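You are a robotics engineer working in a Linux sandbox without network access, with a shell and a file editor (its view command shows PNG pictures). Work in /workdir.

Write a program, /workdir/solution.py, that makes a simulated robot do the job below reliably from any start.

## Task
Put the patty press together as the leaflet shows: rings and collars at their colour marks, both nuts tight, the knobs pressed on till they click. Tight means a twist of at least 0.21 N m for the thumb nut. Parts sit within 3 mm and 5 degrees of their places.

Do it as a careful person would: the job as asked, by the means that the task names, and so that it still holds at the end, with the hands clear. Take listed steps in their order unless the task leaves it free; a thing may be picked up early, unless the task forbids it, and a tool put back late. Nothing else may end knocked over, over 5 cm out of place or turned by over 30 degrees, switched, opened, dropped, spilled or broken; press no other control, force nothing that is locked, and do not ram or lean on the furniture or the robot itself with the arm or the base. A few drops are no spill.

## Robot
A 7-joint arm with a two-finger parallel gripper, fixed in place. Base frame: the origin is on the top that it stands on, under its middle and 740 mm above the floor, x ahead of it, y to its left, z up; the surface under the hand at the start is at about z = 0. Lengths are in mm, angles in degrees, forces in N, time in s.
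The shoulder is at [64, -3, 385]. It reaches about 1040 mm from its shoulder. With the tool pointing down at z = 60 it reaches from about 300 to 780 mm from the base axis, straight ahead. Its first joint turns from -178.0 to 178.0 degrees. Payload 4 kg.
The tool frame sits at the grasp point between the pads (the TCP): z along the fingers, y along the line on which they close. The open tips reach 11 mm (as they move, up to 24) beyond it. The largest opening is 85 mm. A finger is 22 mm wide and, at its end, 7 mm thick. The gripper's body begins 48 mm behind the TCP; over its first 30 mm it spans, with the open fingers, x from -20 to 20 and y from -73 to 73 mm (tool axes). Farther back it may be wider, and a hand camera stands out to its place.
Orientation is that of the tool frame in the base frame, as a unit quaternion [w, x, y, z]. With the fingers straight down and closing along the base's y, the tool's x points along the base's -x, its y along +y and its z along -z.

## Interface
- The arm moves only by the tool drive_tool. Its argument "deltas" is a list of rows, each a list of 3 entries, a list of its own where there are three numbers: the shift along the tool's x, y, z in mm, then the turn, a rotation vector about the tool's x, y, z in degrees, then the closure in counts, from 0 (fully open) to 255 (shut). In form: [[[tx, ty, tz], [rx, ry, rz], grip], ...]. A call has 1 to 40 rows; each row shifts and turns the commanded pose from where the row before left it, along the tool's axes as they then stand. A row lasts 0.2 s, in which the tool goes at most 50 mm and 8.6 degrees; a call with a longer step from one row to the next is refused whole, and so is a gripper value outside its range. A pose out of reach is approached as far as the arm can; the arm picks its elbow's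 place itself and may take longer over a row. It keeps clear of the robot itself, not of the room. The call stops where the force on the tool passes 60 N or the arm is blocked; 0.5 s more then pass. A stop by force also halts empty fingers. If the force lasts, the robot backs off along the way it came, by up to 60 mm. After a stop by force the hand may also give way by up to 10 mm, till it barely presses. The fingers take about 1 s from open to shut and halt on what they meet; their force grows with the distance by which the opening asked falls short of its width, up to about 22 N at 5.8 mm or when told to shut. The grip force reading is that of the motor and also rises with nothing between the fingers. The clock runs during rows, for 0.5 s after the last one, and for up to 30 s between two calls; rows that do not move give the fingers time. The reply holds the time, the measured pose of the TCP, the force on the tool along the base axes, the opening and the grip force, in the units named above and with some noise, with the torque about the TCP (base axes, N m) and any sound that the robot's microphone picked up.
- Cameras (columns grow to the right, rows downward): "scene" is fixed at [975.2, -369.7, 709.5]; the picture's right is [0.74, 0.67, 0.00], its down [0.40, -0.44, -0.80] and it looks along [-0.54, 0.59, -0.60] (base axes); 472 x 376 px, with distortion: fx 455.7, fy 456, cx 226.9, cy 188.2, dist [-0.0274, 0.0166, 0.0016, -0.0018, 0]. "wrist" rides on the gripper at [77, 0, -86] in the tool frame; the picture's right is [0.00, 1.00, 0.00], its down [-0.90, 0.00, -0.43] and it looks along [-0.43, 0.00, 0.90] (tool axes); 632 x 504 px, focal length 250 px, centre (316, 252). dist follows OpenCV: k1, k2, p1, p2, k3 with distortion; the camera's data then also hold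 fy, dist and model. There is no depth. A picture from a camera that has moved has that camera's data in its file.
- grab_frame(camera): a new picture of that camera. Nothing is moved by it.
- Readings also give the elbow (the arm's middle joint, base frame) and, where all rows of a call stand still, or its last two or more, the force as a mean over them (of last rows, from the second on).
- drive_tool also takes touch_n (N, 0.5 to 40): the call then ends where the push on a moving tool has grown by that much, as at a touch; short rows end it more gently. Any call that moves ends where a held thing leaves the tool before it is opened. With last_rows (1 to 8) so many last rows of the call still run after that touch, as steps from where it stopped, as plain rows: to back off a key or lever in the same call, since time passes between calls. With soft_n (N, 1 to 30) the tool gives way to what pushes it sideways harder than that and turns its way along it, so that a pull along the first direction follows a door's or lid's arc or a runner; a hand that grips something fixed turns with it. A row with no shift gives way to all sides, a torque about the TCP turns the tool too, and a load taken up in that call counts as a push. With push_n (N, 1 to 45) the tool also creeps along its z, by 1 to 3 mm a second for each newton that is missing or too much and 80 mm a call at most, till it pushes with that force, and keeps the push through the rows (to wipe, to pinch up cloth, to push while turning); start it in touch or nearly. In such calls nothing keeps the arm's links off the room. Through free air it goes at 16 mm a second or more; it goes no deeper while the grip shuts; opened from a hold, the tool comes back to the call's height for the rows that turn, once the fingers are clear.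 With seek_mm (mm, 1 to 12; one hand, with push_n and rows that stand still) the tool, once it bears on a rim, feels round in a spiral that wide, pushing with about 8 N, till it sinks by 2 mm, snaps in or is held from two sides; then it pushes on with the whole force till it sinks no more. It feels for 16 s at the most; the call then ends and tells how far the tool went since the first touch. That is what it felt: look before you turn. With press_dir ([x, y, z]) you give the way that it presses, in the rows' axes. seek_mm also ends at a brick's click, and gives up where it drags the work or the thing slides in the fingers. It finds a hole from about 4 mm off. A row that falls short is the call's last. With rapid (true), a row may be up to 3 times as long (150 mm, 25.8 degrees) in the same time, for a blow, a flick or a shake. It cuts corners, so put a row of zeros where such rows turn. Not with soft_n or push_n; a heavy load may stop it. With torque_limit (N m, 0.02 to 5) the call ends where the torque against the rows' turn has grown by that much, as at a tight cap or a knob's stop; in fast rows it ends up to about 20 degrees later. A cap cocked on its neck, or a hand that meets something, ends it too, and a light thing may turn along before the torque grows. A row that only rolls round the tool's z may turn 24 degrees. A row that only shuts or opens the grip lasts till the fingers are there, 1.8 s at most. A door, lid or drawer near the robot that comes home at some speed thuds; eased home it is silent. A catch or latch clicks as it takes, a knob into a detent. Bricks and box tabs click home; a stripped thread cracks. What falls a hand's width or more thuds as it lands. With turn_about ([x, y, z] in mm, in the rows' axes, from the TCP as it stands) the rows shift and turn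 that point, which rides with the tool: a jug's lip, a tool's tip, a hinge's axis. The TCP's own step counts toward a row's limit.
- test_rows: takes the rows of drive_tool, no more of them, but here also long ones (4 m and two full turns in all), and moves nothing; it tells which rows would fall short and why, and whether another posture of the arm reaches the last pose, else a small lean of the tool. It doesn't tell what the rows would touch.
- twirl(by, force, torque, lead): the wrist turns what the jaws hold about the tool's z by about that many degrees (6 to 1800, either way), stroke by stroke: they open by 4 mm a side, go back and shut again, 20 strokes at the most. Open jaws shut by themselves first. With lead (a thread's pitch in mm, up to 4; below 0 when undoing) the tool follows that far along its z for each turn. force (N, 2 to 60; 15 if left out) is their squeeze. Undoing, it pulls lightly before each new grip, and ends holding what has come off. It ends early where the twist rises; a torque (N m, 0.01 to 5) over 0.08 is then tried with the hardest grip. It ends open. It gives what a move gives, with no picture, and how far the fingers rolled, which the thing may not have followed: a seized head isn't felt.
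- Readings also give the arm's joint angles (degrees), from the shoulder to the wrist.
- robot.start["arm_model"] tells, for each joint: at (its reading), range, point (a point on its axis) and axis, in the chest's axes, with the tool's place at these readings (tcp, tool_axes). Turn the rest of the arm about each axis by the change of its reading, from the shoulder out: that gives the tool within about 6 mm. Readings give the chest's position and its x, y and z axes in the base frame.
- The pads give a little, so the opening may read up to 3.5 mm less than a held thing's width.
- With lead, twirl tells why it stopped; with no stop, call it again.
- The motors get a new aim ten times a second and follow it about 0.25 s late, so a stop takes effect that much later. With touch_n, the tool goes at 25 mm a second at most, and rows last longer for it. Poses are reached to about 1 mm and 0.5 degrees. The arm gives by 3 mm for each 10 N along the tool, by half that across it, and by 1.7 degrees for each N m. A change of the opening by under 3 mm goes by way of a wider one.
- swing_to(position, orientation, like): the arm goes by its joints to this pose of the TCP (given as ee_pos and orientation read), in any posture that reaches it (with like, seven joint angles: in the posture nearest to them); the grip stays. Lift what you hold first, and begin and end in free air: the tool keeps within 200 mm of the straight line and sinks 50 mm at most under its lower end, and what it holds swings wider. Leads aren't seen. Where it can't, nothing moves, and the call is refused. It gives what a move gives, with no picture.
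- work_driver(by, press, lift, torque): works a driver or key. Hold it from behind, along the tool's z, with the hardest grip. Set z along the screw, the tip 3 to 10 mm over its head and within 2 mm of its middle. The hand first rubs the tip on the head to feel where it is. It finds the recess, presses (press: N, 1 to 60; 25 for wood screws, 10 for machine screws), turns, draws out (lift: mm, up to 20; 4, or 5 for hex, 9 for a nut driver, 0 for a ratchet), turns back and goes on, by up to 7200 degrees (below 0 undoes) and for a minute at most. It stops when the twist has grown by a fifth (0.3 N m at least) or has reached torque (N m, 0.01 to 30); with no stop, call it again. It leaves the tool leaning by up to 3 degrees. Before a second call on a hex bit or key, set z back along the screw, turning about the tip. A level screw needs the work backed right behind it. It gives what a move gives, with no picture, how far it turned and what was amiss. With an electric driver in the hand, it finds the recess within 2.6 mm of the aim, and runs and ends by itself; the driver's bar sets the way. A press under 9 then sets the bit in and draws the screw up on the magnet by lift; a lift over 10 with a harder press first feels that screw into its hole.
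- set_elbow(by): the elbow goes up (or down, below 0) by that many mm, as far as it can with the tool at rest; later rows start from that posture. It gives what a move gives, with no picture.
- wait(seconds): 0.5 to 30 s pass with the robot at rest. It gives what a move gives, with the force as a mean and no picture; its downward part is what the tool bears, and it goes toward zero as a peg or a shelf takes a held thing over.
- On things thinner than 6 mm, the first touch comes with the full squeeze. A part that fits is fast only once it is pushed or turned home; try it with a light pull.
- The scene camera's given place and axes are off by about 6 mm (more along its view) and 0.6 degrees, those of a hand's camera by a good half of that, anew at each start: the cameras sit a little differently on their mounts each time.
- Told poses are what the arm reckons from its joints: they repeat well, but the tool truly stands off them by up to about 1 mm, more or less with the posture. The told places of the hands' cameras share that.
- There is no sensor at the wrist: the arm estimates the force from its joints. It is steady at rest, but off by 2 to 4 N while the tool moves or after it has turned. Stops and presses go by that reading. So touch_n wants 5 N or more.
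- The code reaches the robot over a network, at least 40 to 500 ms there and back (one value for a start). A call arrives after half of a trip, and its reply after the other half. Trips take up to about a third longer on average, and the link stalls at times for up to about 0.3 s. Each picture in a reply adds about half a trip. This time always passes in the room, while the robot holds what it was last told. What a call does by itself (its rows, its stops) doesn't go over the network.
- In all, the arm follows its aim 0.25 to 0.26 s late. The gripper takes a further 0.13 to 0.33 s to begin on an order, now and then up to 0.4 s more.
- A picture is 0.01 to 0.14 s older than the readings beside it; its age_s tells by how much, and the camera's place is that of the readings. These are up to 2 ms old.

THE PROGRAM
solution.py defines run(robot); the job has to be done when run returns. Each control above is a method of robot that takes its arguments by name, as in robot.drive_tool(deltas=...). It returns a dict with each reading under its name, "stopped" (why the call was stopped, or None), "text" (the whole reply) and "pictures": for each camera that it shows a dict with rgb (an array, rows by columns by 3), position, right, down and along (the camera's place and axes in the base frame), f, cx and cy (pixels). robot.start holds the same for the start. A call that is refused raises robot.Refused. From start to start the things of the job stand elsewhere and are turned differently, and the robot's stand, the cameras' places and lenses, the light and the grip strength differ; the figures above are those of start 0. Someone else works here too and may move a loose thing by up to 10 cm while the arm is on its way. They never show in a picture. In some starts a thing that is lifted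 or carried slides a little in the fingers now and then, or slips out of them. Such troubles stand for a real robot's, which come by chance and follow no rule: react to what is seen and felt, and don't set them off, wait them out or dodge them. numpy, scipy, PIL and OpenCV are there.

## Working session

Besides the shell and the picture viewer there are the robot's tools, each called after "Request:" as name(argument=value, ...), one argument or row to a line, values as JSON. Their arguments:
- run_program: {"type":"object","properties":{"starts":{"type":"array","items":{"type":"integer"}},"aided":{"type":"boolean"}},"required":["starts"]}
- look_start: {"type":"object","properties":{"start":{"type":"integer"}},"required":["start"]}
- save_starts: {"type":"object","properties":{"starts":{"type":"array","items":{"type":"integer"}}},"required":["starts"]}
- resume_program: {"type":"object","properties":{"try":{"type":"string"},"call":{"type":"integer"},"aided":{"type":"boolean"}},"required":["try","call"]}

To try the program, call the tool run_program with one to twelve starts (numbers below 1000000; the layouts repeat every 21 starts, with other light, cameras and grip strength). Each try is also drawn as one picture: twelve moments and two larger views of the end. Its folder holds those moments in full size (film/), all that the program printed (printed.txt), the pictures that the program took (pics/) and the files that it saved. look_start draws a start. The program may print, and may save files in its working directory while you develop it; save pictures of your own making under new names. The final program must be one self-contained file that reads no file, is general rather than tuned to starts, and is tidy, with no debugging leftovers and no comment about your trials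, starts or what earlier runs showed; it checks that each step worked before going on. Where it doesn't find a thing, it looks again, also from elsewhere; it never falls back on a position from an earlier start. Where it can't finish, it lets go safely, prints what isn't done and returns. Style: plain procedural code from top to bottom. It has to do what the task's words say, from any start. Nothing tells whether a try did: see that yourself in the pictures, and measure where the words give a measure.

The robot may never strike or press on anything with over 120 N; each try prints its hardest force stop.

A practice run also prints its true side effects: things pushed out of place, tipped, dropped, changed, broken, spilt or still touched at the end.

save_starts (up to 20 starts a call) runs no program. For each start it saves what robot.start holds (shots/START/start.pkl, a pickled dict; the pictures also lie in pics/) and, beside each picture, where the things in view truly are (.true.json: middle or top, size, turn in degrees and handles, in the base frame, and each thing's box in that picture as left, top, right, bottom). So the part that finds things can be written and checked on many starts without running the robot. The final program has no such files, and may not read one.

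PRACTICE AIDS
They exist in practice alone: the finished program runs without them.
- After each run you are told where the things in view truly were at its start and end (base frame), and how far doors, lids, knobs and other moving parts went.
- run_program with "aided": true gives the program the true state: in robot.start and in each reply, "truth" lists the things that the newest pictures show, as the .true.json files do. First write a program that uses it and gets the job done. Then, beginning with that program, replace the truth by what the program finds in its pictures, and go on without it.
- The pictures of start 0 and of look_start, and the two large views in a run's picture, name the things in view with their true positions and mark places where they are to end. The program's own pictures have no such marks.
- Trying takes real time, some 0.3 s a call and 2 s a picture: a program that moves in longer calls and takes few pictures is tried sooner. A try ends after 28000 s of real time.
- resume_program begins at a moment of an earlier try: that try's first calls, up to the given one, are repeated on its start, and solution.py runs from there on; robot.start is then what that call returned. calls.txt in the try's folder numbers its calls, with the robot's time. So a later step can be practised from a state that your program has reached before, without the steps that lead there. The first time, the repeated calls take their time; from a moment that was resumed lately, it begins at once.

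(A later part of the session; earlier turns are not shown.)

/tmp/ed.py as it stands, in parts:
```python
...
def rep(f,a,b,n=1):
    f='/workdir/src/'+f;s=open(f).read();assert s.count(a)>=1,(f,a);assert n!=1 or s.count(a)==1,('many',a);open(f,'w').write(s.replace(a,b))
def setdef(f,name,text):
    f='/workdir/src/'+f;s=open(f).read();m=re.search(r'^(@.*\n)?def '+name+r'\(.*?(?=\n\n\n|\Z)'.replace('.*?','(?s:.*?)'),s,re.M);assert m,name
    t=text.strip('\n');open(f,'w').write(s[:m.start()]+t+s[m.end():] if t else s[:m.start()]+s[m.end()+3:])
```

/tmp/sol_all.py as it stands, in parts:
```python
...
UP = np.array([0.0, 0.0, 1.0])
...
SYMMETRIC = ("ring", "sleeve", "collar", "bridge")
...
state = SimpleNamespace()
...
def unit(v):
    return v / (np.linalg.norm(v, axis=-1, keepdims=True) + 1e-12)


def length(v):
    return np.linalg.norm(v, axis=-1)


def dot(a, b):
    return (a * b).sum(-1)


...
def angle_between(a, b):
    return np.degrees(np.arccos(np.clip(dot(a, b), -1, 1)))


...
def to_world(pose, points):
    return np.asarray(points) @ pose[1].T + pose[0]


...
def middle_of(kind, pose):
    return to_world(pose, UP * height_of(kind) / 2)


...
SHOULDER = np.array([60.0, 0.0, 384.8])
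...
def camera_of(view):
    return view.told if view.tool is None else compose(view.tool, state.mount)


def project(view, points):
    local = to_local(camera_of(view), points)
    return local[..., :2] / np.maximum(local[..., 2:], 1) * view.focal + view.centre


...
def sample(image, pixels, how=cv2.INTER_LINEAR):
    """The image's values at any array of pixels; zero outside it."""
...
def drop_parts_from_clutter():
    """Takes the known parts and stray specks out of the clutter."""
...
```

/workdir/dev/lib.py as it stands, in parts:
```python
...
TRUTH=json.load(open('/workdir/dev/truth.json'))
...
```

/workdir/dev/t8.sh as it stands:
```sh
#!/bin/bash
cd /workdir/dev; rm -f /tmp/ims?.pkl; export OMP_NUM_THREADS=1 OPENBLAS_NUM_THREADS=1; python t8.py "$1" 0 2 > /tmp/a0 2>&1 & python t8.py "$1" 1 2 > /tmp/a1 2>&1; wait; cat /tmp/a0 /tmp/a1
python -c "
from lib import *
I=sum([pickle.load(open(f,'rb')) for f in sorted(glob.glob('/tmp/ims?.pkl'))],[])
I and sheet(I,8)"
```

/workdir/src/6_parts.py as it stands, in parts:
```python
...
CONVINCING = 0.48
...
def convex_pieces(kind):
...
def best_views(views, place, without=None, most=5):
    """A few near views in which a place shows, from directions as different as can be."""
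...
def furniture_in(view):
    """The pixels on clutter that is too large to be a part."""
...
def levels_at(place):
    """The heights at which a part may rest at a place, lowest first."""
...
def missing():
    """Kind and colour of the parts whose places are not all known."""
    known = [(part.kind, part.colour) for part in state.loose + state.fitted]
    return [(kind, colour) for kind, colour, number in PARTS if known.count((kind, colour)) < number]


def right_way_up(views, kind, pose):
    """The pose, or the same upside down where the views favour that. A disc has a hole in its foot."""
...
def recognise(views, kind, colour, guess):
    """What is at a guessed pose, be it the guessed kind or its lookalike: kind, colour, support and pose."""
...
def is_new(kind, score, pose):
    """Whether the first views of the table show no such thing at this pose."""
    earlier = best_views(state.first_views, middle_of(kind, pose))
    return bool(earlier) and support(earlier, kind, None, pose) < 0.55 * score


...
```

```bash
cd /workdir && cat src/7_planning.py src/9_run.py; cat dev/lib.py
```

```text
# ---------------------------------------------------------------- choosing a grip

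# Width, middle of the wall that can be gripped, height of a grip from above, and its depth in the fingers.
GRIPS = dict(disc=(46, 5.5, 7, 4), ring=(56, 16, 24, 8), plunger=(10, 35, 68, 10), sleeve=(20, 29, 48, 10),
             bridge=(32, 5, 5, 5), nut=(29.3, 10, 11, 5), collar=(22, 7, 9, 5), knob=(30.5, 17.5, 17.5, 6.5))

# When they lie on their side, some parts can also be gripped across two flat faces, and small ones any way round.
THICKNESS = dict(disc=11, plunger=10, bridge=10, ring=32)
PLAY = 12
LEANS = (0, 7, 15, 24, 34, 45, 55, 65, 77, 90, 103, 115, 125, 135, 146, 165, 180)
OUT_OF_THE_QUESTION = 150


@lru_cache(None)
def grips(kind):
    """The ways to grip a part, easiest first. pose is the tool's in the part's axes, lean its angle
    from the part's axis, and pad the middle of the grip in the tool's axes."""
    width, middle, height, depth = GRIPS[kind]
    holds = []
    for lean, along in product({side * lean for lean in LEANS for side in (1, -1)}, range(-24, 37, 12)):
        level = middle + (height - middle) * np.cos(np.radians(lean)) + along
        if along == 0 or middle > 25 and 15 < level < height + 6:
            holds.append((abs(lean) / 3.5 + abs(along) / 3, abs(lean), width, UP * level, turn([0, lean, 0])))
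        elif kind == "bridge" and along > 20:
            holds.append((abs(lean) / 3.5 + along, abs(lean), width, np.array([along, 0, middle]), turn([0, lean, 0])))
    if kind in THICKNESS:
        holds.append((40, 90, THICKNESS[kind], np.array([0, 5 - radius_of(kind), THICKNESS[kind] / 2]), turn([90, 0, 0])))
    for twist, lean in product((0, 30, -30, 60, -60), (0, 20, -20)) if kind in COMPACT else ():
        axes = turn([90, 0, 0]) @ turn(UP * twist) @ turn([0, lean, 0])
        extent = (surface(kind, 2.0) - UP * height_of(kind) / 2) @ axes[:, 1]
        contact = UP * height_of(kind) / 2 + axes[:, 1] * (extent.max() + extent.min()) / 2
        holds.append((50 + abs(twist) / 4 + abs(lean) / 5, 90, round(np.ptp(extent)), contact, axes))
    found = []
    for (cost, lean, span, contact, axes), less, aside in product(holds, (0, 0.5, 1), (0, -5, 5, -8, 8)):
        axes, pad = axes @ pointing_down(0), np.array([aside, 0, tip_depth(span) - depth + less * (depth - 1.5)])
        found.append(SimpleNamespace(cost=cost + 5 * less ** 2 + 3 * less + abs(aside) ** 3 / 50, lean=lean,
                                     width=span, pad=pad, pose=(contact - axes @ pad, axes)))
    return sorted(found, key=lambda grip: grip.cost)


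def spun(kind, pose):
    """All the poses at which a part is just as it is at this one."""
    ends = [pose, flipped(kind, pose)] if kind in SYMMETRIC else [pose]
    return stacked([(place, axes @ turn(UP * angle)) for place, axes in ends
                    for angle in range(0, 360, 180 if kind == "bridge" else 9)])


def way_out(place, axes):
    """The shift, square to the fingers, that takes what is at this place clear of the robot's plate."""
    away = (place - np.clip(place, STAND[0] + 40, STAND[1] - 40)) * [1, 1, 0]
    away = unit(away) * np.maximum(42 - length((place - np.clip(place, *STAND))[..., None, :2]), 0)
    return away - axes[..., 1] * dot(axes[..., 1], away)[..., None]


def meets_head(axes, grip):
    """For a plunger with each of these axes, whether the fingers meet its head on the way down to a grip."""
    hand, across = hand_points(grip.width + PLAY, 4.0), grip.pose[1][:, 1]
    back = axes[:, 2] - across * (axes[:, 2] @ across)[:, None]
    probes = to_world(grip.pose, hand[hand[:, 2] > -60]) + back[:, None, None] * np.arange(0, 45, 5)[:, None, None]
    return ((length(probes[..., :2]) < radius_of("plunger") + 3) & (np.abs(probes[..., 2] - 5) < 8)).any((1, 2))


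def reaching(maps, kind, poses, grip):
    """What it costs the arm to hold a part at each of these poses with this grip, coming from above,
    and its postures over them at the height of travel."""
    places, axes = carried(poses, grip.pose[0][None])[:, 0], poses[1] @ grip.pose[1]
    slant, skew = angle_between(axes[:, :, 2], -UP), np.abs(axes[:, 2, 1])
    cost = np.where((slant < 66.5) & (skew < 0.6), (skew / 0.2) ** 2 + (np.maximum(slant - 35, 0) / 6) ** 2, np.inf)
    body = carried(poses, np.vstack(convex_pieces(kind)))
    hand = np.vstack([hand_points(grip.width + PLAY, 4.0), finger_tips(grip.width)])
    cost += np.interp((axes[:, 2] @ hand.T).min(1) + places[:, 2], (0, 0.5, 2.5), (OUT_OF_THE_QUESTION, 8, 0))
    out, joints = way_out(body.mean(1), axes), np.zeros((len(cost), 7))
    keep = cost < OUT_OF_THE_QUESTION
    if keep.any():
        tools = places[keep], axes[keep]
        beyond = np.maximum(hand_overreach(tools) - overreach(body[keep]).max(1), 0)
        cost[keep] += crowding(maps, carried(tools, hand), out.any()) + np.minimum((beyond / 8) ** 2, beyond * 0.8)
        if kind == "plunger":
            cost[keep] += OUT_OF_THE_QUESTION * meets_head(poses[1][keep], grip)
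        if out.any():
            points = carried(raised(tools, 15), np.vstack([hand, to_local(grip.pose, surface(kind))]))
            cost[keep] += crowding(maps, points + out[keep, None])
        keep = cost < OUT_OF_THE_QUESTION
    if keep.any():
        lifts = np.linspace(0, TRAVEL_HEIGHT - body[..., 2].min(), 3)[:, None]
        every, strain = postures(raised((places[keep] + out[keep] * (lifts[..., None] > 0), axes[keep]), lifts))
        strain = strain.max(0) + np.maximum(np.ptp(every, axis=0).max(-1) - 45, 0)
        cost[keep] += strain.min(1)
        joints[keep] = every[-1, np.arange(len(strain)), strain.argmin(1)]
    return cost, joints


def way_cost(start, goal):
    return np.abs(goal - start).max(-1) / 60


def best_move(parts, targets, most_lean=180, bound=OUT_OF_THE_QUESTION):
    """The easiest way to pick one of these parts up so that it can be put at one of the target poses.
    None if all ways cost more than the bound."""
    best = None
    for part in parts:
        maps, poses = height_maps(part), spun(part.kind, part.pose)
        tilts = [angle_between(axes[:, :, 2], UP) for _, axes in (poses, targets)]
        for grip in grips(part.kind):
            if grip.lean > most_lean or grip.cost > bound - 2 or max(np.abs(t - grip.lean).min() for t in tilts) > 66:
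                continue
            picks, joints = reaching(maps, part.kind, poses, grip)
            picks += grip.cost + way_cost(state.joints, joints)
            picks += sum(25 * np.exp(-length(joints - tried) / 40) for tried in state.tried[:-1])
            if picks.min() < bound - 2:
                puts, ends = reaching(maps, part.kind, targets, grip)
                picks += (puts + way_cost(joints[:, None], ends)).min(1)
                k = picks.argmin()
                if picks[k] < bound - 1:
                    bound = picks[k]
                    best = SimpleNamespace(cost=bound, part=part, pose=(poses[0][k], poses[1][k]), grip=grip,
                                           joints=joints[k], targets=targets)
    return best


def best_put(targets):
    """The posture from which the held part is best put at one of the target poses, and that pose; or None."""
    grip = SimpleNamespace(width=state.held.grip.width, pose=invert(state.held.pose))
    cost, joints = reaching(height_maps(), state.held.kind, targets, grip)
    k = (cost + way_cost(state.joints, joints)).argmin()
    return (joints[k], (targets[0][k], targets[1][k])) if cost[k] < OUT_OF_THE_QUESTION else None


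def free_spots(kind, tilt):
    """Poses for a part just above the bare table, in easy reach and as far from all else as can be."""
    room = cv2.distanceTransform((height_maps()[2] == 0).astype(np.uint8), cv2.DIST_L2, 5) * CELL
    spots = SHOULDER * [1, 1, 0] + grid(np.arange(-640, 641, 10), np.arange(-640, 641, 10), [0])
    room = np.minimum(room[cells_of(spots)], stand_gap(spots + UP * STAND[1, 2]) - 30)
    merit = (np.minimum(room, 150 if kind == "bridge" else 75) - overreach(spots, state.border)
             - np.abs(length(spots - SHOULDER * [1, 1, 0]) - 380) / 5 - length(spots - state.base[0]) / 20)
    spins = [0] if not tilt else [90, 270] if kind == "bridge" else [0, 90, 180, 270]
    turns = [turn(UP * heading) @ turn([0, tilt, 0]) @ turn(UP * spin) for heading in range(0, 360, 15) for spin in spins]
    poses = []
    while not poses or len(poses) < 3 * len(turns) and room[merit.argmax()] > (140 if kind == "bridge" else 45):
        spot = spots[merit.argmax()]
        poses += [resting(kind, axes, spot, 3) for axes in turns]
        merit[length(spots - spot) < 90] = -np.inf
    return stacked(poses)


# ---------------------------------------------------------------- the job

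def begin(robot):
    vars(state).clear()
    vars(state).update(robot=robot, random=np.random.default_rng(0), mount=CAMERA_MOUNT, heard="", grip=0,
                       base=None, marks=MARK_COLOURS, loose=[], fitted=[], held=None, tried=[], bumps=[],
                       first_views=[], visited=[], area=None, border=45,
                       clutter=np.zeros((0, 3)), board_votes=np.zeros((MAP_CELLS, MAP_CELLS), np.float32))
    note(robot.start)
    state.aim, state.start = state.tool, state.tool[0]


def steps_left():
    """Kind, colour and place along the base of the parts that are not fitted yet, in the leaflet's order."""
    marked = list(zip(state.marks, STATIONS))
    steps = ([("disc", "pale", x) for x in STATIONS] + [("ring", colour, x) for colour, x in marked]
             + [("plunger", "steel", x) for x in STATIONS] + [("sleeve", "pale", x) for x in POSTS]
             + [("bridge", "black", 0)] + [("nut", "black", x) for x in POSTS]
             + [("collar", colour, x) for colour, x in marked] + [("knob", "black", x) for x in STATIONS])
    return [(kind, colour, x) for kind, colour, x in steps if not fitted_at(kind, x)]


def assemble():
    for _ in range(len(steps_left()) + 10):
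        part = put_in(*steps_left()[0])
        if part and part.kind == "nut":
            tighten(part)
        if part and part.kind == "knob":
            press_home(part)
        if not steps_left():
            return
    raise RuntimeError("parts keep coming off again")


def run(robot):
    begin(robot)
    try:
        views = measure_base()
        search(missing(), views, patience=10)
        state.first_views, state.area = views, free_area()
        assemble()
        print("The press is put together.")
    except (RuntimeError, robot.Refused) as trouble:
        print(f"Not done: {trouble}. Still to be fitted:", ", ".join(kind for kind, _, _ in steps_left()) or "nothing")
    put_aside()
    drive(raised(state.aim, 70))
import glob,pickle,time,json,sys
src=''.join(open(f).read() for f in sorted(glob.glob('/workdir/src/[0-9]*.py')))
open('/tmp/sol_all.py','w').write(src)
exec(compile(src,'/tmp/sol_all.py','exec'))
from PIL import Image
np.set_printoptions(precision=2,suppress=True,linewidth=160)
CAM_AX=Rotation.from_euler('xyz',[-25.47,0,90],degrees=True).as_matrix()
state.mount=(np.array([76.6,0,-86.6]),CAM_AX)
def oldview(f):
    d=pickle.load(open(f,'rb'));v=make_view(d,(d['ee_pos'],camera_axes(d)@CAM_AX.T),d['width']);return v
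def crop(view,kind,pose,size=236,margin=1.35,text='',gam=.75):
    P,_,sk=model(kind,pose,camera_of(view)[0]);u=project(view,P);c=(u.min(0)+u.max(0))/2;r=max((u.max(0)-u.min(0)).max()/2*margin,15)
    s=size/2/r;M=np.array([[s,0,size/2-s*c[0]],[0,s,size/2-s*c[1]]])
    im=(255*(cv2.warpAffine(view.smooth*STEP,M,(size,size),flags=cv2.INTER_CUBIC).clip(0,255)/255)**gam).astype('uint8')
    for q,ok in zip(u*s+M[:,2],shows(view,P)): cv2.circle(im,(int(q[0]*8),int(q[1]*8)),8,(255,0,255) if ok else (0,255,255),-1,cv2.LINE_AA,3)
    cv2.putText(im,text,(2,12),0,.42,(0,0,0),3);cv2.putText(im,text,(2,12),0,.42,(255,255,0),1)
    return im
def sheet(ims,cols=8,out='/workdir/pics/a.png'):
    ims=list(ims)
    while len(ims)%cols: ims.append(ims[0]*0)
    Image.fromarray(np.vstack([np.hstack(ims[i:i+cols]) for i in range(0,len(ims),cols)])).save(out)

def loadview(run,n):
    d=pickle.load(open(f'{run}/v{n:03d}.pkl','rb'));p=d['picture'];p['rgb']=cv2.imdecode(p['rgb'],1)
    v=make_view(p,d['tool'],d['opening']);v.n=n;v.truth=d['truth'];return v
def R(tag): return sorted(glob.glob(f'/workdir/runs/{tag}'))[-1]
def loadstate(run,name='end',views=True):
    d=pickle.load(open(f'{run}/{name}.st','rb'));vars(state).update(bumps=[],first_views=[],tried=[],area=None,border=45);vars(state).update(d)
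    state.board_votes=np.unpackbits(d['board_votes'])[:MAP_CELLS**2].reshape(MAP_CELLS,-1).astype('f4')
    C={}
    for p in state.loose+state.fitted: p.colour=p.colour if p.kind!='plunger' else 'steel'
    state.first_views=[loadview(run,n) for n in state.first_views] if views else []
    if views:
        for p in state.loose: p.views=[C.setdefault(n,None) or C.__setitem__(n,loadview(run,n)) or C[n] for n in p.views]
def allviews(run,n=999): return [loadview(run,k) for k in range(min(n,len(glob.glob(run+'/v???.pkl'))))]
def mapim(V=()):
    H=height_maps()[2];im=cv2.applyColorMap((np.sqrt(H.clip(0,300)/300)*255).astype('uint8'),cv2.COLORMAP_TURBO)[...,::-1].copy()
    g=grid(np.arange(MAP_CELLS),np.arange(MAP_CELLS))*CELL+MAP_CORNER;o=overreach(g).reshape(H.shape);im[(o>0)&(o<3)]=200
    f=lambda p:tuple(int(i) for i in cells_of(p)[::-1])
    for v in V: cv2.line(im,f(v.tool[0]),f(camera_of(v)[0]),(255,255,255));cv2.putText(im,str(v.n),f(v.tool[0]),0,.4,(255,255,255))
    return im
TRUTH=json.load(open('/workdir/dev/truth.json'))
def truths(s):
    T={(n,tuple(c)):(n,np.array(c),t) for n,c,y,t in TRUTH[str(s%21)]}
    for t in getattr(state,'truth',{}).values(): T[(t['name'],tuple(t['centre']))]=(t['name'],np.array(t['centre']),t['tilt'])
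    return list(T.values())
def nearest_truth(s,kind,pose):
    m=middle_of(kind,pose);n,c,t=min(truths(s),key=lambda e:length((e[1]-m)[:2]));return (n.split()[-1],(m-c).round(1),t) if length((c-m)[:2])<20 else None
def desc(s,p): 
    x=nearest_truth(s,p.kind,p.pose);t=angle_between(p.pose[1][:,2],UP)
    return f"{p.kind[:4]} {p.score:.2f} "+(f't{t:.0f} ' if t>.1 else '')+(f'{middle_of(p.kind,p.pose).round()}' if x is None else (f'e{length(x[1]):.1f}'+(f'(t{x[2]})' if x[2] else '') if x[0]==p.kind else 'WRONG '+x[0]))
```

```bash
cd /workdir && cat src/8_handling.py
```

```text
# ---------------------------------------------------------------- picking up and putting down

STILL_THERE = 0.3
TOUCH = 8

# The tilts at which a part may be set down on its way to standing upright.
TILTS = (0, 40, 60, 72, 82, 90, 105, 180)


def sight_again(part):
    """Measures a loose part from where the hand is, unless the robot hides it, and forgets it if it is gone.
    Returns whether it still lies as was thought."""
    before = part.pose
    view = without_robot(look()) if over_base(before[0]) else unhidden(look(), before[0], part)
    if share_shown(view, part) < 0.3:
        return True
    pose = fit([view], part.kind, before, [3, 3, 1, 2, 2, 2], (7, 5, 4, 3, 2, 1.5))
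    part.views = [view] + part.views[:3]
    pose = right_way_up(part.views, part.kind, settle(part.views, part.kind, None, pose)[1])
    part.pose = fit([view], part.kind, pose, [2, 2, 0, 0, 0, 1])
    part.score = showing(view, part, part.pose)
    if part.kind == "disc" and ("plunger", "steel") in missing() and lacks_grooves(part.views, pose):
        score, pose = pin_down(part.views, "plunger", "steel", pose)
        if score > STILL_THERE:
            part.kind, part.colour, part.pose = "plunger", "steel", pose
            return False
    if part.score < STILL_THERE or length(middle_of(part.kind, part.pose) - middle_of(part.kind, before)) > 9:
        forget(part)
        return False
    return angle_between(part.pose[1][:, 2], before[1][:, 2]) < 9


def holding():
    return state.held is not None and -4.5 < state.opening - state.held.grip.width < 2.5


def held_pose():
    return compose(state.tool, state.held.pose)


def measure_held(view, guess, freedom):
    """Fits the held part to a view. Returns its support and its pose in the tool's axes."""
    pose = fit([view], state.held.kind, compose(view.tool, guess), freedom, frame=view.tool[1])
    return showing(view, state.held, pose), compose(invert(view.tool), pose)


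def slide_odds(slides, up):
    """How likely a held part is to slide so in the fingers. It hardly goes any way but down."""
    return np.exp(-(length(slides - up * np.minimum(slides @ up, 0)[..., None]) / 16) ** 2)


def follow_held(view):
    """Finds out whether and how the held part has slid in the fingers. Returns whether it shows in them.
    Its distance from the camera is uncertain by a few mm, so within that it is taken to have slid straight down."""
    part, before, pad, up = state.held, state.held.pose, state.held.grip.pad, view.tool[1][2]
    score, pose = measure_held(view, before, [1, 0.3, 0, 0, 0, 0.3])
    if score < 0.72 * part.score or length(pose[0] - before[0]) > 0.7:
        slides = grid(np.arange(-12, 12, 0.8), [0], np.arange(-12, 20, 0.8))
        guesses, found = [], [(score, pose)]
        for swung in range(-60, 61, 3):
            place, axes = nudged(before, pad, np.array([0, 0, 0, 0, swung, 0]))
            scores = match(view, part.kind, part.colour, compose(view.tool, (place, axes)), slides @ view.tool[1].T)
            scores *= slide_odds(slides, up)
            guesses.append((scores.max() - abs(swung) / 600 + (swung == 0), (place + slides[scores.argmax()], axes)))
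        for (_, guess), give in product(sorted(guesses, key=lambda entry: -entry[0])[:4], (0, 4)):
            found.append(measure_held(view, guess, [4, 0.3, 4, 0, give, 0.3]))
        poses = stacked([pose for _, pose in found])
        odds = slide_odds(carried(poses, to_local(before, [pad]))[:, 0] - pad, up)
        odds[angle_between(poses[1][:, :, 2], before[1][:, 2]) > 0.25] *= 0.92 if part.kind in LONG else 0.82
        score, pose = found[(odds * [score for score, _ in found]).argmax()]
        ray = unit(middle_of(part.kind, pose) - state.mount[0])
        across = ray - up * dot(ray, up)
        pose = pose[0] + ray * np.clip(dot(before[0] - pose[0], across) / (dot(across, across) + 0.02), -4, 4), pose[1]
        part.score = score
    part.pose = pose
    return score > STILL_THERE


def note_bump(part):
    """Remembers what the finger tips have met beside a part. It is where the part's views show the most edges."""
    tips = to_world(state.tool, finger_tips(part.grip.width + PLAY))
    spots = np.vstack(tips[:, None] + grid((-2, 2), (-2, 2), [0]))
    views = [hiding(view, [to_world(part.pose, piece) for piece in convex_pieces(part.kind)]) for view in part.views]
    edges = sum(length(sample(view.field, project(view, spots))) * shows(view, spots) for view in views)
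    state.bumps.append(spots[edges >= np.quantile(edges, 0.75)])


def pick_up(move):
    """Goes to a loose part, measures it on the way down, grips it and lifts it. Returns whether it is held."""
    part, grip = move.part, move.grip
    part.pose, part.grip = move.pose, grip
    state.tried.append(move.joints)
    if not (travel(move.joints) and sight_again(part)):
        return False
    state.grip = counts_for(grip.width + PLAY)
    place, axes = compose(part.pose, grip.pose)
    back = UP - axes[:, 1] * axes[2, 1]
    over = span_of(part.kind, part.pose)[1] + 10 - to_world((place, axes), hand_points(grip.width, 12.0))[:, 2].min()
    before = place + back * over / back[2] + way_out(middle_of(part.kind, part.pose), axes), axes
    care = dict(touch_n=2 * TOUCH) if move.cost > 50 else {}
    if not (drive(before, 20, **care) and sight_again(part)):
        return False
    state.visited.append(part.pose[0])
    forget(part)
    goal = compose(part.pose, grip.pose)
    if not drive(goal, 4, touch_n=TOUCH):
        if length(state.tool[0] - goal[0]) > 3:
            note_bump(part)
            return False
        drive(raised(state.aim, 1.5))
    set_opening(0)
    place, axes = invert(grip.pose)
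    state.held, part.views = part, []
    part.pose = np.where([True, False, True], to_local(state.tool, part.pose[0]), place), axes
    if not holding():
        let_go()
        return False
    leaning = abs(move.pose[1][2, 2]) < 0.99
    part.score, part.pose = measure_held(look(), part.pose, [2, 0.5, leaning, 0, 4 * leaning, 1])
    return rise() and holding()


def let_go():
    set_opening(state.held.grip.width + PLAY)
    state.held = None


def tool_for(pose):
    """Where the tool has to be for the held part to be at a pose."""
    return compose(pose, invert(state.held.pose))


def is_over(pose):
    """Whether the held part only has to go down, more or less, to come to a pose."""
    place, axes = tool_for(pose)
    return length((place - state.aim[0])[:2]) < 7 and length(turn_vector(axes @ state.aim[1].T)) < 5


def set_down(targets):
    """Puts the held part on the table at one of these poses. Returns whether it was let go there."""
    for _ in range(2):
        way = best_put(targets)
        if not (way and travel(way[0]) and holding()):
            return False
        follow_held(look())
        if is_over(way[1]):
            break
    if not drive(tool_for(raised(way[1], 15)), 20):
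        return False
    drive(tool_for(raised(way[1], -10)), 2, touch_n=6)
    let_go()
    return True


def put_aside():
    """Empties the hand without letting anything fall, and lifts it."""
    rise()
    if not any(holding() and set_down(free_spots(state.held.kind, tilt)) for tilt in TILTS) and holding():
        drive(raised(state.aim, -span_of(state.held.kind, held_pose())[0] - 5), 4, touch_n=6)
    if state.held:
        let_go()
    rise()


def find_again(part, place):
    """Looks round a place for a part that is no longer where it was known to be, and then on top of the press."""
    wanted = part.kind, part.colour
    if wanted in missing():
        set_opening(70)
        search([wanted], look_twice(), place, patience=8)
    if wanted in missing() and part.kind in SHAPES:
        views = []
        for _ in range(4):
            travel(best_lookout(to_world(state.base, grid(STATIONS, [0], [0])), 15, [view.tool for view in views]))
            views.append(without_robot(look()))
        pick_out_perched(views, *wanted)


# ---------------------------------------------------------------- putting parts on the base

def follow_base(view):
    """Measures the base anew in a view. Returns whether it shows there."""
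    others = bodies()[1:] + ([(state.held.kind, held_pose())] if state.held else [])
    bare = hiding(without_robot(view), [to_world(pose, piece) for kind, pose in others for piece in convex_pieces(kind)])
    pose = fit([bare], "base", state.base, [2, 2, 0, 0, 0, 0.5], (5, 3, 2, 1.5))
    if support([bare], "base", None, pose) < 0.36:
        score, pose, marks = base_in(view)
        if score < 0.3 or marks != state.marks:
            return False
    state.base = pose
    return True


def find_base_again():
    """Looks for the base from other places. Returns the view in which it shows."""
    looked_from = [state.tool]
    for _ in range(8):
        travel(best_lookout([state.base[0]], 60, looked_from))
        looked_from.append(state.tool)
        view = look()
        if follow_base(view):
            return view
    raise RuntimeError("the base is no longer to be seen")


def fitted_at(kind, x):
    return next((part for part in state.fitted if part.kind == kind and abs(part.pose[0][0] - x) < 20), None)


def seat_of(kind, x):
    """Where a part belongs, in the base's axes. It is centred on the part that guides it."""
    guide = fitted_at(dict(ring="disc", plunger="ring", knob="collar").get(kind), x)
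    return np.r_[guide.pose[0][:2] if guide else [x, 0], HEIGHTS[kind][1]], LEVEL


def seats(kind, x):
    return spun(kind, compose(state.base, seat_of(kind, x)))


def carry_over(x):
    """Carries the held part to above its place. Returns its pose there in the base's axes, or None."""
    for attempt in range(4):
        way = best_put(seats(state.held.kind, x))
        if not (way and travel(way[0]) and holding()):
            return None
        seat, view = compose(invert(state.base), way[1]), look()
        if not follow_held(view):
            return None
        if not follow_base(view) and attempt < 2:
            find_base_again()
        if is_over(compose(state.base, seat)):
            return seat
        rise()
    return None


def lower_until_touch(level):
    """Lowers the held part until it bears on something. Returns the height of its foot."""
    drive(raised(state.aim, level - held_pose()[0][2] - 10), 2.2, touch_n=TOUCH)
    return held_pose()[0][2]


def insert(x):
    """Carries the held part to its place and lowers it home. Returns whether it got there.
    A nut or knob that will not go on is taken to be upside down."""
    entry, home = HEIGHTS[state.held.kind]
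    seat = carry_over(x)
    if not (seat and drive(tool_for(raised(compose(state.base, seat), entry + 9 - home)), 20)):
        return False
    for attempt in range(3):
        view = look()
        follow_base(view)
        if not (holding() and follow_held(view) and drive(tool_for(raised(compose(state.base, seat), entry + 5 - home)), 10)):
            return False
        state.heard = ""
        height = lower_until_touch(home)
        if height > home + 3.5 and holding() and "snap" not in state.heard:
            press(12, seek_mm=3 + attempt)
            drive(raised(state.aim, 3))
            height = lower_until_touch(home)
        if holding() and (home - 6 < height < home + 3.5 or "snap" in state.heard):
            return True
        drive(raised(state.aim, max(entry - height, 0) + 9), 6)
    if state.held.kind in ("nut", "knob"):
        state.held.pose = flipped(state.held.kind, state.held.pose)
    return False


def press(force, **options):
    """Pushes straight down with a force."""
    note(state.robot.drive_tool(deltas=[[[0, 0, 0], [0, 0, 0], state.grip]] * 8, push_n=force,
                                press_dir=(-UP @ state.aim[1]).tolist(), **options))
    state.aim = state.tool[0], state.aim[1]


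def find_fitted(view, part):
    """Where a view shows a fitted part, in the base's axes; None if it is not at its place."""
    before = compose(state.base, part.pose)
    pose = fit([view], part.kind, before, [1.5, 1.5, 0, 0, 0, 0])
    part.score = showing(view, part, pose)
    return compose(invert(state.base), pose) if part.score > 0.4 and length(pose[0] - before[0]) < 4.5 else None


def check_fitted(part):
    """Looks whether a part sits at its place on the base, and if so measures it."""
    view = look()
    follow_base(view)
    pose = find_fitted(view, part)
    part.pose = pose or part.pose
    return pose is not None


def sits(part, expected):
    """Whether a part sits at its place on the base. Where a view tells the unexpected, more are taken."""
    looked_from = []
    while check_fitted(part) != expected:
        looked_from.append(state.tool)
        if len(looked_from) == (4 if expected else 2):
            return not expected
        travel(best_lookout([to_world(state.base, part.pose[0])], 10, looked_from))
    return expected


def undisturbed():
    """Whether the fitted parts that nothing holds down yet still sit at their places. The others are forgotten."""
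    doubtful = [part for part in state.fitted if part.kind != "disc" or not fitted_at("ring", part.pose[0][0])]
    doubtful, looked_from = [] if fitted_at("bridge", 0) else doubtful, []
    while doubtful and len(looked_from) < 5:
        travel(best_lookout([to_world(state.base, part.pose[0]) for part in doubtful], 10, looked_from))
        looked_from.append(state.tool)
        view = look()
        if not follow_base(view):
            view = find_base_again()
        doubtful = [part for part in doubtful if not find_fitted(view, part)]
    for part in doubtful:
        forget(part)
    return not doubtful


def loose_parts(kind, colour):
    return [part for part in state.loose if (part.kind, part.colour) == (kind, colour)]


def next_move(parts, targets):
    """How to get one of these parts to a target pose. One that cannot go there as it lies is first set down
    at a free spot, as nearly upright as can be."""
    kind = parts[0].kind
    move = best_move(parts, targets, 35 if kind == "bridge" else 25)
    bound = move.cost - 25 if move else np.inf
    for tilt in TILTS:
        if bound > 25 + tilt:
            other = best_move(parts, free_spots(kind, tilt), bound=min(bound - tilt, OUT_OF_THE_QUESTION))
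            if other:
                move, bound = other, other.cost + tilt
    return move


def make_room(part):
    """A move that takes a part's nearest neighbour away, or None."""
    near = [other for other in state.loose if other is not part and length(other.pose[0] - part.pose[0]) < 150]
    near.sort(key=lambda other: length(other.pose[0] - part.pose[0]))
    return next(filter(None, (best_move([other], free_spots(other.kind, 0)) for other in near)), None)


def put_in(kind, colour, x):
    """Fetches a part, puts it at its place and makes sure that it sits there. One that lies on the base goes first.
    Returns the part, or None where an earlier step has to be done again first."""
    move, state.tried, state.bumps = True, [], []
    for _ in range(20):
        if not loose_parts(kind, colour):
            search([(kind, colour)], look_twice())
        parts = loose_parts(kind, colour)
        parts = [part for part in parts if over_base(to_world(part.pose, surface(kind)))] or parts
        if not parts:
            raise RuntimeError(f"no {colour} {kind} was found")
        targets = seats(kind, x)
        move = next_move(parts, targets) or not move and make_room(parts[0])
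        if not move:
            state.bumps = []
            travel(best_lookout([parts[0].pose[0]], 25, [state.tool]))
            forget(parts[0])
            find_again(parts[0], parts[0].pose[0])
            continue
        home = pick_up(move) and move.targets is targets and insert(x)
        if home:
            let_go()
        elif holding() and move.targets is not targets:
            set_down(move.targets)
        put_aside()
        place = state.tool[0]
        if home or over_base(place) and (kind, colour) in missing():
            part = SimpleNamespace(kind=kind, colour=colour, pose=seat_of(kind, x))
            state.fitted.append(part)
            if sits(part, home):
                return part
            forget(part)
        find_again(move.part, place)
        if not undisturbed():
            return None
    raise RuntimeError(f"the {colour} {kind} could not be put at its place")


# ---------------------------------------------------------------- nuts and knobs

PITCH, NUT_HOME = 1.25, 82


def roll(angle, advance, opening):
    """Sets the fingers, then turns the hand about its own axis while it advances along it."""
    state.grip, count = counts_for(opening), int(abs(angle) / 24) + 1
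    rows = [[[0, 0, 0], [0, 0, 0], state.grip]] + [[[0, 0, advance / count], [0, 0, angle / count], state.grip]] * count
    stopped = note(state.robot.drive_tool(deltas=rows))["stopped"]
    state.aim = state.tool if stopped else compose(state.aim, (UP * advance, turn(UP * angle)))
    return not stopped


def come_over(part, grip, wrist_angle):
    """Takes the hand to above a fitted part and measures that. Returns the tool's pose for the grip, or None."""
    poses = spun(part.kind, compose(state.base, part.pose))
    cost, joints = reaching(height_maps(part), part.kind, poses, grip)
    k = (cost + np.abs(joints[:, 6] - wrist_angle) / 10).argmin()
    if cost[k] < OUT_OF_THE_QUESTION and travel(joints[k]) and check_fitted(part):
        return compose((to_world(state.base, part.pose[0]), poses[1][k]), grip.pose)
    return None


def screw_down(nut, goal):
    """Runs a nut down with a light grip in long strokes, then pulls it tight. Returns whether the torque was reached."""
    to_go = (nut.pose[0][2] - NUT_HOME) / PITCH * 360
    state.grip = counts_for(39)
    drive(raised(goal, 16), 20)
    drive(goal, 4, touch_n=TOUCH)
    while roll(-min(300, (150 - state.joints[6]) / 0.76), 0, 39) and to_go > 20:
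        stroke = np.clip((88 - state.joints[0]) / 0.22, 60, min(to_go, 300))
        roll(stroke, stroke / 360 * PITCH, 26)
        to_go -= stroke
    for torque, most in ((0.3, 540), (0.26, 120), (0.235, 120)):
        stopped = note(state.robot.twirl(by=most, force=60, torque=torque, lead=PITCH))["stopped"]
        state.aim, state.grip = state.tool, counts_for(state.opening)
        tight = "rose to the torque" in (stopped or "")
        if tight:
            break
    rise()
    nut.pose = np.r_[nut.pose[0][:2], NUT_HOME + to_go / 360 * PITCH * (not tight)], LEVEL
    return tight


def tighten(nut):
    """Screws a nut down until it is tight. One that is no longer on its post is forgotten."""
    for _ in range(5):
        goal = come_over(nut, grips("nut")[0], -20)
        tight = goal and screw_down(nut, goal)
        if not sits(nut, True):
            forget(nut)
            return
        if tight:
            return
    raise RuntimeError("a nut could not be tightened")


def press_home(knob):
    """Presses on a knob with the shut fingers, unless it has clicked already."""
    on_top = SimpleNamespace(width=0, pose=(UP * (height_of("knob") + tip_depth(0) + 12), pointing_down(0)))
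    for force in (25, 35, 45):
        goal = "snap" not in state.heard and come_over(knob, on_top, state.joints[6])
        if goal:
            set_opening(0)
            drive(goal, 20)
            drive(raised(goal, -16), 2.2, touch_n=TOUCH)
            press(force)
            rise()
            set_opening(50)
    if "snap" not in state.heard:
        raise RuntimeError("a knob has not clicked")
```

```bash
cd /workdir/dev && python -c "
from lib import *
import collections
C=collections.defaultdict(collections.Counter)
for s,T in TRUTH.items():
    for n,c,y,t in T: C[n.split()[-1]][round(t or 0)]+=1
for k,v in C.items(): print(k,sorted(v.items()))
"; cat ed.py; ls ../runs | awk -F_ '{print $1}' | uniq -c | tr '\n' ' '; df -h /workdir | tail -1
```

```text
base [(0, 21)]
ring [(0, 53), (10, 1), (11, 1), (16, 1)]
plunger [(0, 55), (13, 1), (17, 1), (20, 1), (21, 1)]
collar [(0, 54), (30, 4), (31, 1), (33, 1), (90, 3)]
disc [(0, 52)]
sleeve [(0, 39), (65, 1), (90, 2)]
bridge [(0, 21)]
knob [(0, 20), (67, 1)]
nut [(0, 1)]
import re,sys
def rep(f,a,b,n=1):
    f='/workdir/src/'+f;s=open(f).read();assert s.count(a)>=1,(f,a);assert n!=1 or s.count(a)==1,('many',a);open(f,'w').write(s.replace(a,b))
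def setdef(f,name,text):
    f='/workdir/src/'+f;s=open(f).read();m=re.search(r'^(@.*\n)?def '+name+r'\(.*?(?=\n\n\n|\Z)'.replace('.*?','(?s:.*?)'),s,re.M);assert m,name
    t=text.strip('\n');open(f,'w').write(s[:m.start()]+t+s[m.end():] if t else s[:m.start()]+s[m.end()+3:])
      1 002       1 004       1 005       1 006       1 007       1 008       1 009       1 010       8 011       1 012       1 013       4 014      12 015       9 016       4 017      12 018       4 019       4 020      12 021      12 022       8 023       8 024       1 025       1 026       1 027       1 028      12 029 /dev/vda        252G   14G   69G  17% /
```

```bash
cd /workdir/dev && python - <<'E'
from ed import *
setdef('6_parts.py','standing_of','''
def standing_of(kind, score, pose):
    """Support weighed by how usual it is for a part to be turned like that."""
    tilt = angle_between(pose[1][:, 2], UP)
    tilt = min(tilt, 180 - tilt) if kind in SYMMETRIC else tilt
    usual = np.interp(tilt, (0, 0.1, 6, 9, 110, 130, 179.9, 180), (1, 0.83, 0.83, 0.93, 0.93, 0.8, 0.8, 0.88))
    usual *= 0.85 if kind == "disc" and abs(tilt - 90) < 30 else 1
    lowest = min(to_world(pose, np.vstack(convex_pieces(kind))), key=lambda point: point[2])
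    return score * usual * (levels_at(lowest)[0] - 5 < lowest[2] < levels_at(middle_of(kind, pose))[-1] + 18)
''')
setdef('6_parts.py','identify','''
def doubt_about(views, kind, score, pose):
    """How much more support than usual it takes to believe in a part. Less will do where it has newly appeared.
    Little else looks like a standing plunger, but one that is only seen along its stem looks like a disc."""
    doubt = 0.15 * np.mean([sample(furniture_in(view), project(view, to_world(pose, UP * 8))) for view in views]) ** 2
    if kind == "plunger" and all(dot(unit(camera_of(view)[0] - pose[0]), pose[1][:, 2]) > 0.93 for view in views):
        return 1.0
    if len(views) < 3:
        return doubt + 0.04
    return doubt - max(0.1 * is_new(kind, score, pose), 0.055 * (kind == "plunger" and pose[1][2, 2] > 0.9))


def identify(views, kind, colour, guess):
    """Takes a guess up among the loose parts if the views bear it out."""
    views = best_views(views, to_world(guess, UP * 8))
    if len(views) < 2 or length(middle_of(kind, guess)[:2] - SHOULDER[:2]) > 900:
        return
    kind, colour, score, pose = recognise(views, kind, colour, guess)
    surplus = standing_of(kind, score, pose) - CONVINCING
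    if surplus > -0.1 and (kind, colour) in missing() and surplus > doubt_about(views, kind, score, pose):
        pose = right_way_up(views, kind, pose)
        state.loose.append(SimpleNamespace(kind=kind, colour=colour, pose=pose, views=views, score=score))
        drop_parts_from_clutter()
''')
E
time ./t8.sh '022*,029*'
```

```text
107 [16] 16 42s [] last ['bridge', 'plunger'] min 0.55 []
130 [16] 16 43s [] last ['plunger', 'sleeve'] min 0.53 []
132 [16] 16 40s [] last ['bridge', 'plunger'] min 0.53 []
ran out 134 [12] 12 19s [('nut', 'black')] last ['nut'] min 0.53 []
137 [24] 24 76s [] last ['plunger'] min 0.52 []
140 [16] 16 32s [] last ['disc'] min 0.63 []
210 [16] 16 36s [] last ['sleeve'] min 0.57 []
218 [16] 16 27s [] last ['bridge', 'knob'] min 0.60 []
221 [14] 14 23s [] last ['ring', 'plunger'] min 0.57 []
224 [16] 22 29s [] last ['plunger', 'disc'] min 0.56 []
226 [18] 28 51s [] last ['plunger'] min 0.46 ['disc [-117.  497.   20.] t59 s0.64', 'plunger [-197.  445.    9.] t18 s0.46', 'OLD ring [-84. 424.   8.] t0 s0.72', 'OLD ring [-84. 424.   8.] t0 s0.72']
229 [16] 16 47s [] last ['disc', 'sleeve'] min 0.63 []
121 [18] 18 53s [] last ['plunger'] min 0.53 []
ran out 131 [12] 12 23s [('disc', 'pale')] last ['disc'] min 0.58 []
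133 [18] 18 55s [] last ['plunger'] min 0.62 []
135 [16] 16 39s [] last ['sleeve'] min 0.59 []
138 [16] 16 55s [] last ['plunger'] min 0.53 []
148 [14] 14 27s [] last ['plunger'] min 0.60 []
215 [16] 16 27s [] last ['ring'] min 0.61 []
219 [16] 16 43s [] last ['plunger', 'sleeve'] min 0.56 []
222 [12] 12 23s [] last ['ring', 'plunger', 'disc'] min 0.59 []
225 [16] 16 26s [] last ['disc'] min 0.54 []
228 [18] 28 54s [] last ['plunger'] min 0.48 []
230 [18] 18 44s [] last ['plunger'] min 0.57 []
real	8m2.565s
user	15m48.809s
sys	0m3.248s
```

View /workdir/pics/a.png

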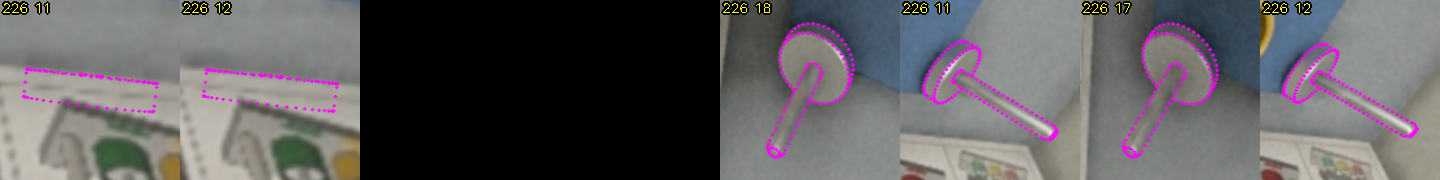

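```bash
cd /workdir/dev && python - <<'E'
from ed import *
rep('6_parts.py','''    usual *= 0.85 if kind == "disc" and abs(tilt - 90) < 30 else 1
''','')
setdef('6_parts.py','doubt_about','''
def doubt_about(views, kind, score, pose):
    """How much more support than usual it takes to believe in a part. Less will do where it has newly appeared,
    and for a standing plunger. Seen along its stem a plunger is like a disc, and seen edge-on a disc is like any strip."""
    facing = np.abs([dot(unit(camera_of(view)[0] - pose[0]), pose[1][:, 2]) for view in views])
    if kind == "plunger" and facing.min() > 0.93 or kind == "disc" and facing.max() < 0.25:
        return 1.0
    doubt = 0.15 * np.mean([sample(furniture_in(view), project(view, to_world(pose, UP * 8))) for view in views]) ** 2
    if len(views) < 3:
        return doubt + 0.04
    return doubt - max(0.1 * is_new(kind, score, pose), 0.055 * (kind == "plunger" and pose[1][2, 2] > 0.9))
''')
E
time ./t8.sh '021*,029*226,024*'
```

```text
105 [16] 16 32s [] last ['plunger', 'disc'] min 0.55 ['plunger [-39. 346.   8.] t0 s0.62', 'OLD plunger [-42. 346.   0.] t0 s0.62']
111 [12] 12 23s [] last ['bridge', 'sleeve', 'nut', 'knob'] min 0.56 []
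120 [12] 12 27s [] last ['ring', 'plunger', 'disc'] min 0.56 []
122 [16] 16 33s [] last ['bridge'] min 0.56 []
129 [28] 28 87s [] last ['nut'] min 0.53 ['nut [576. 475.   5.] t38 s0.53', 'OLD nut [484. 445.  -0.] t0 s0.66']
137 [14] 16 26s [] last ['ring', 'plunger'] min 0.56 []
108 [16] 16 37s [] last ['nut'] min 0.55 []
ran out 113 [14] 14 21s [('nut', 'black')] last ['nut'] min 0.55 []
120 [12] 12 23s [] last ['ring', 'plunger', 'disc'] min 0.52 []
ran out 123 [16] 16 68s [('sleeve', 'pale')] last ['sleeve'] min 0.52 []
226 [18] 28 62s [] last ['plunger', 'disc'] min 0.46 ['plunger [-197.  445.    9.] t18 s0.46', 'OLD ring [-84. 424.   8.] t0 s0.72']
107 [28] 28 109s [('plunger', 'steel')] last ['plunger'] min 0.52 []
115 [12] 12 28s [] last ['ring', 'ring', 'plunger', 'disc'] min 0.52 []
121 [16] 20 53s [] last ['plunger'] min 0.51 ['collar [496. 221.   0.] t0 s0.77', 'collar [575. 214.   0.] t0 s0.70', 'OLD collar [493. 220.   8.] t0 s0.63', 'OLD collar [570. 213.   8.] t0 s0.69']
125 [16] 16 41s [] last ['plunger'] min 0.54 []
130 [16] 16 41s [] last ['plunger'] min 0.47 ['plunger [-222.  388.    0.] t0 s0.47', 'OLD plunger [-220.  388.    4.] t8 s0.55']
144 [16] 16 33s [] last ['sleeve'] min 0.59 []
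112 [22] 22 77s [] last ['sleeve'] min 0.50 []
116 [16] 16 44s [] last ['disc'] min 0.62 []
122 [14] 14 27s [] last ['disc'] min 0.59 []
125 [18] 18 47s [] last ['sleeve'] min 0.56 []
real	8m29.418s
user	15m49.879s
sys	0m2.924s
```

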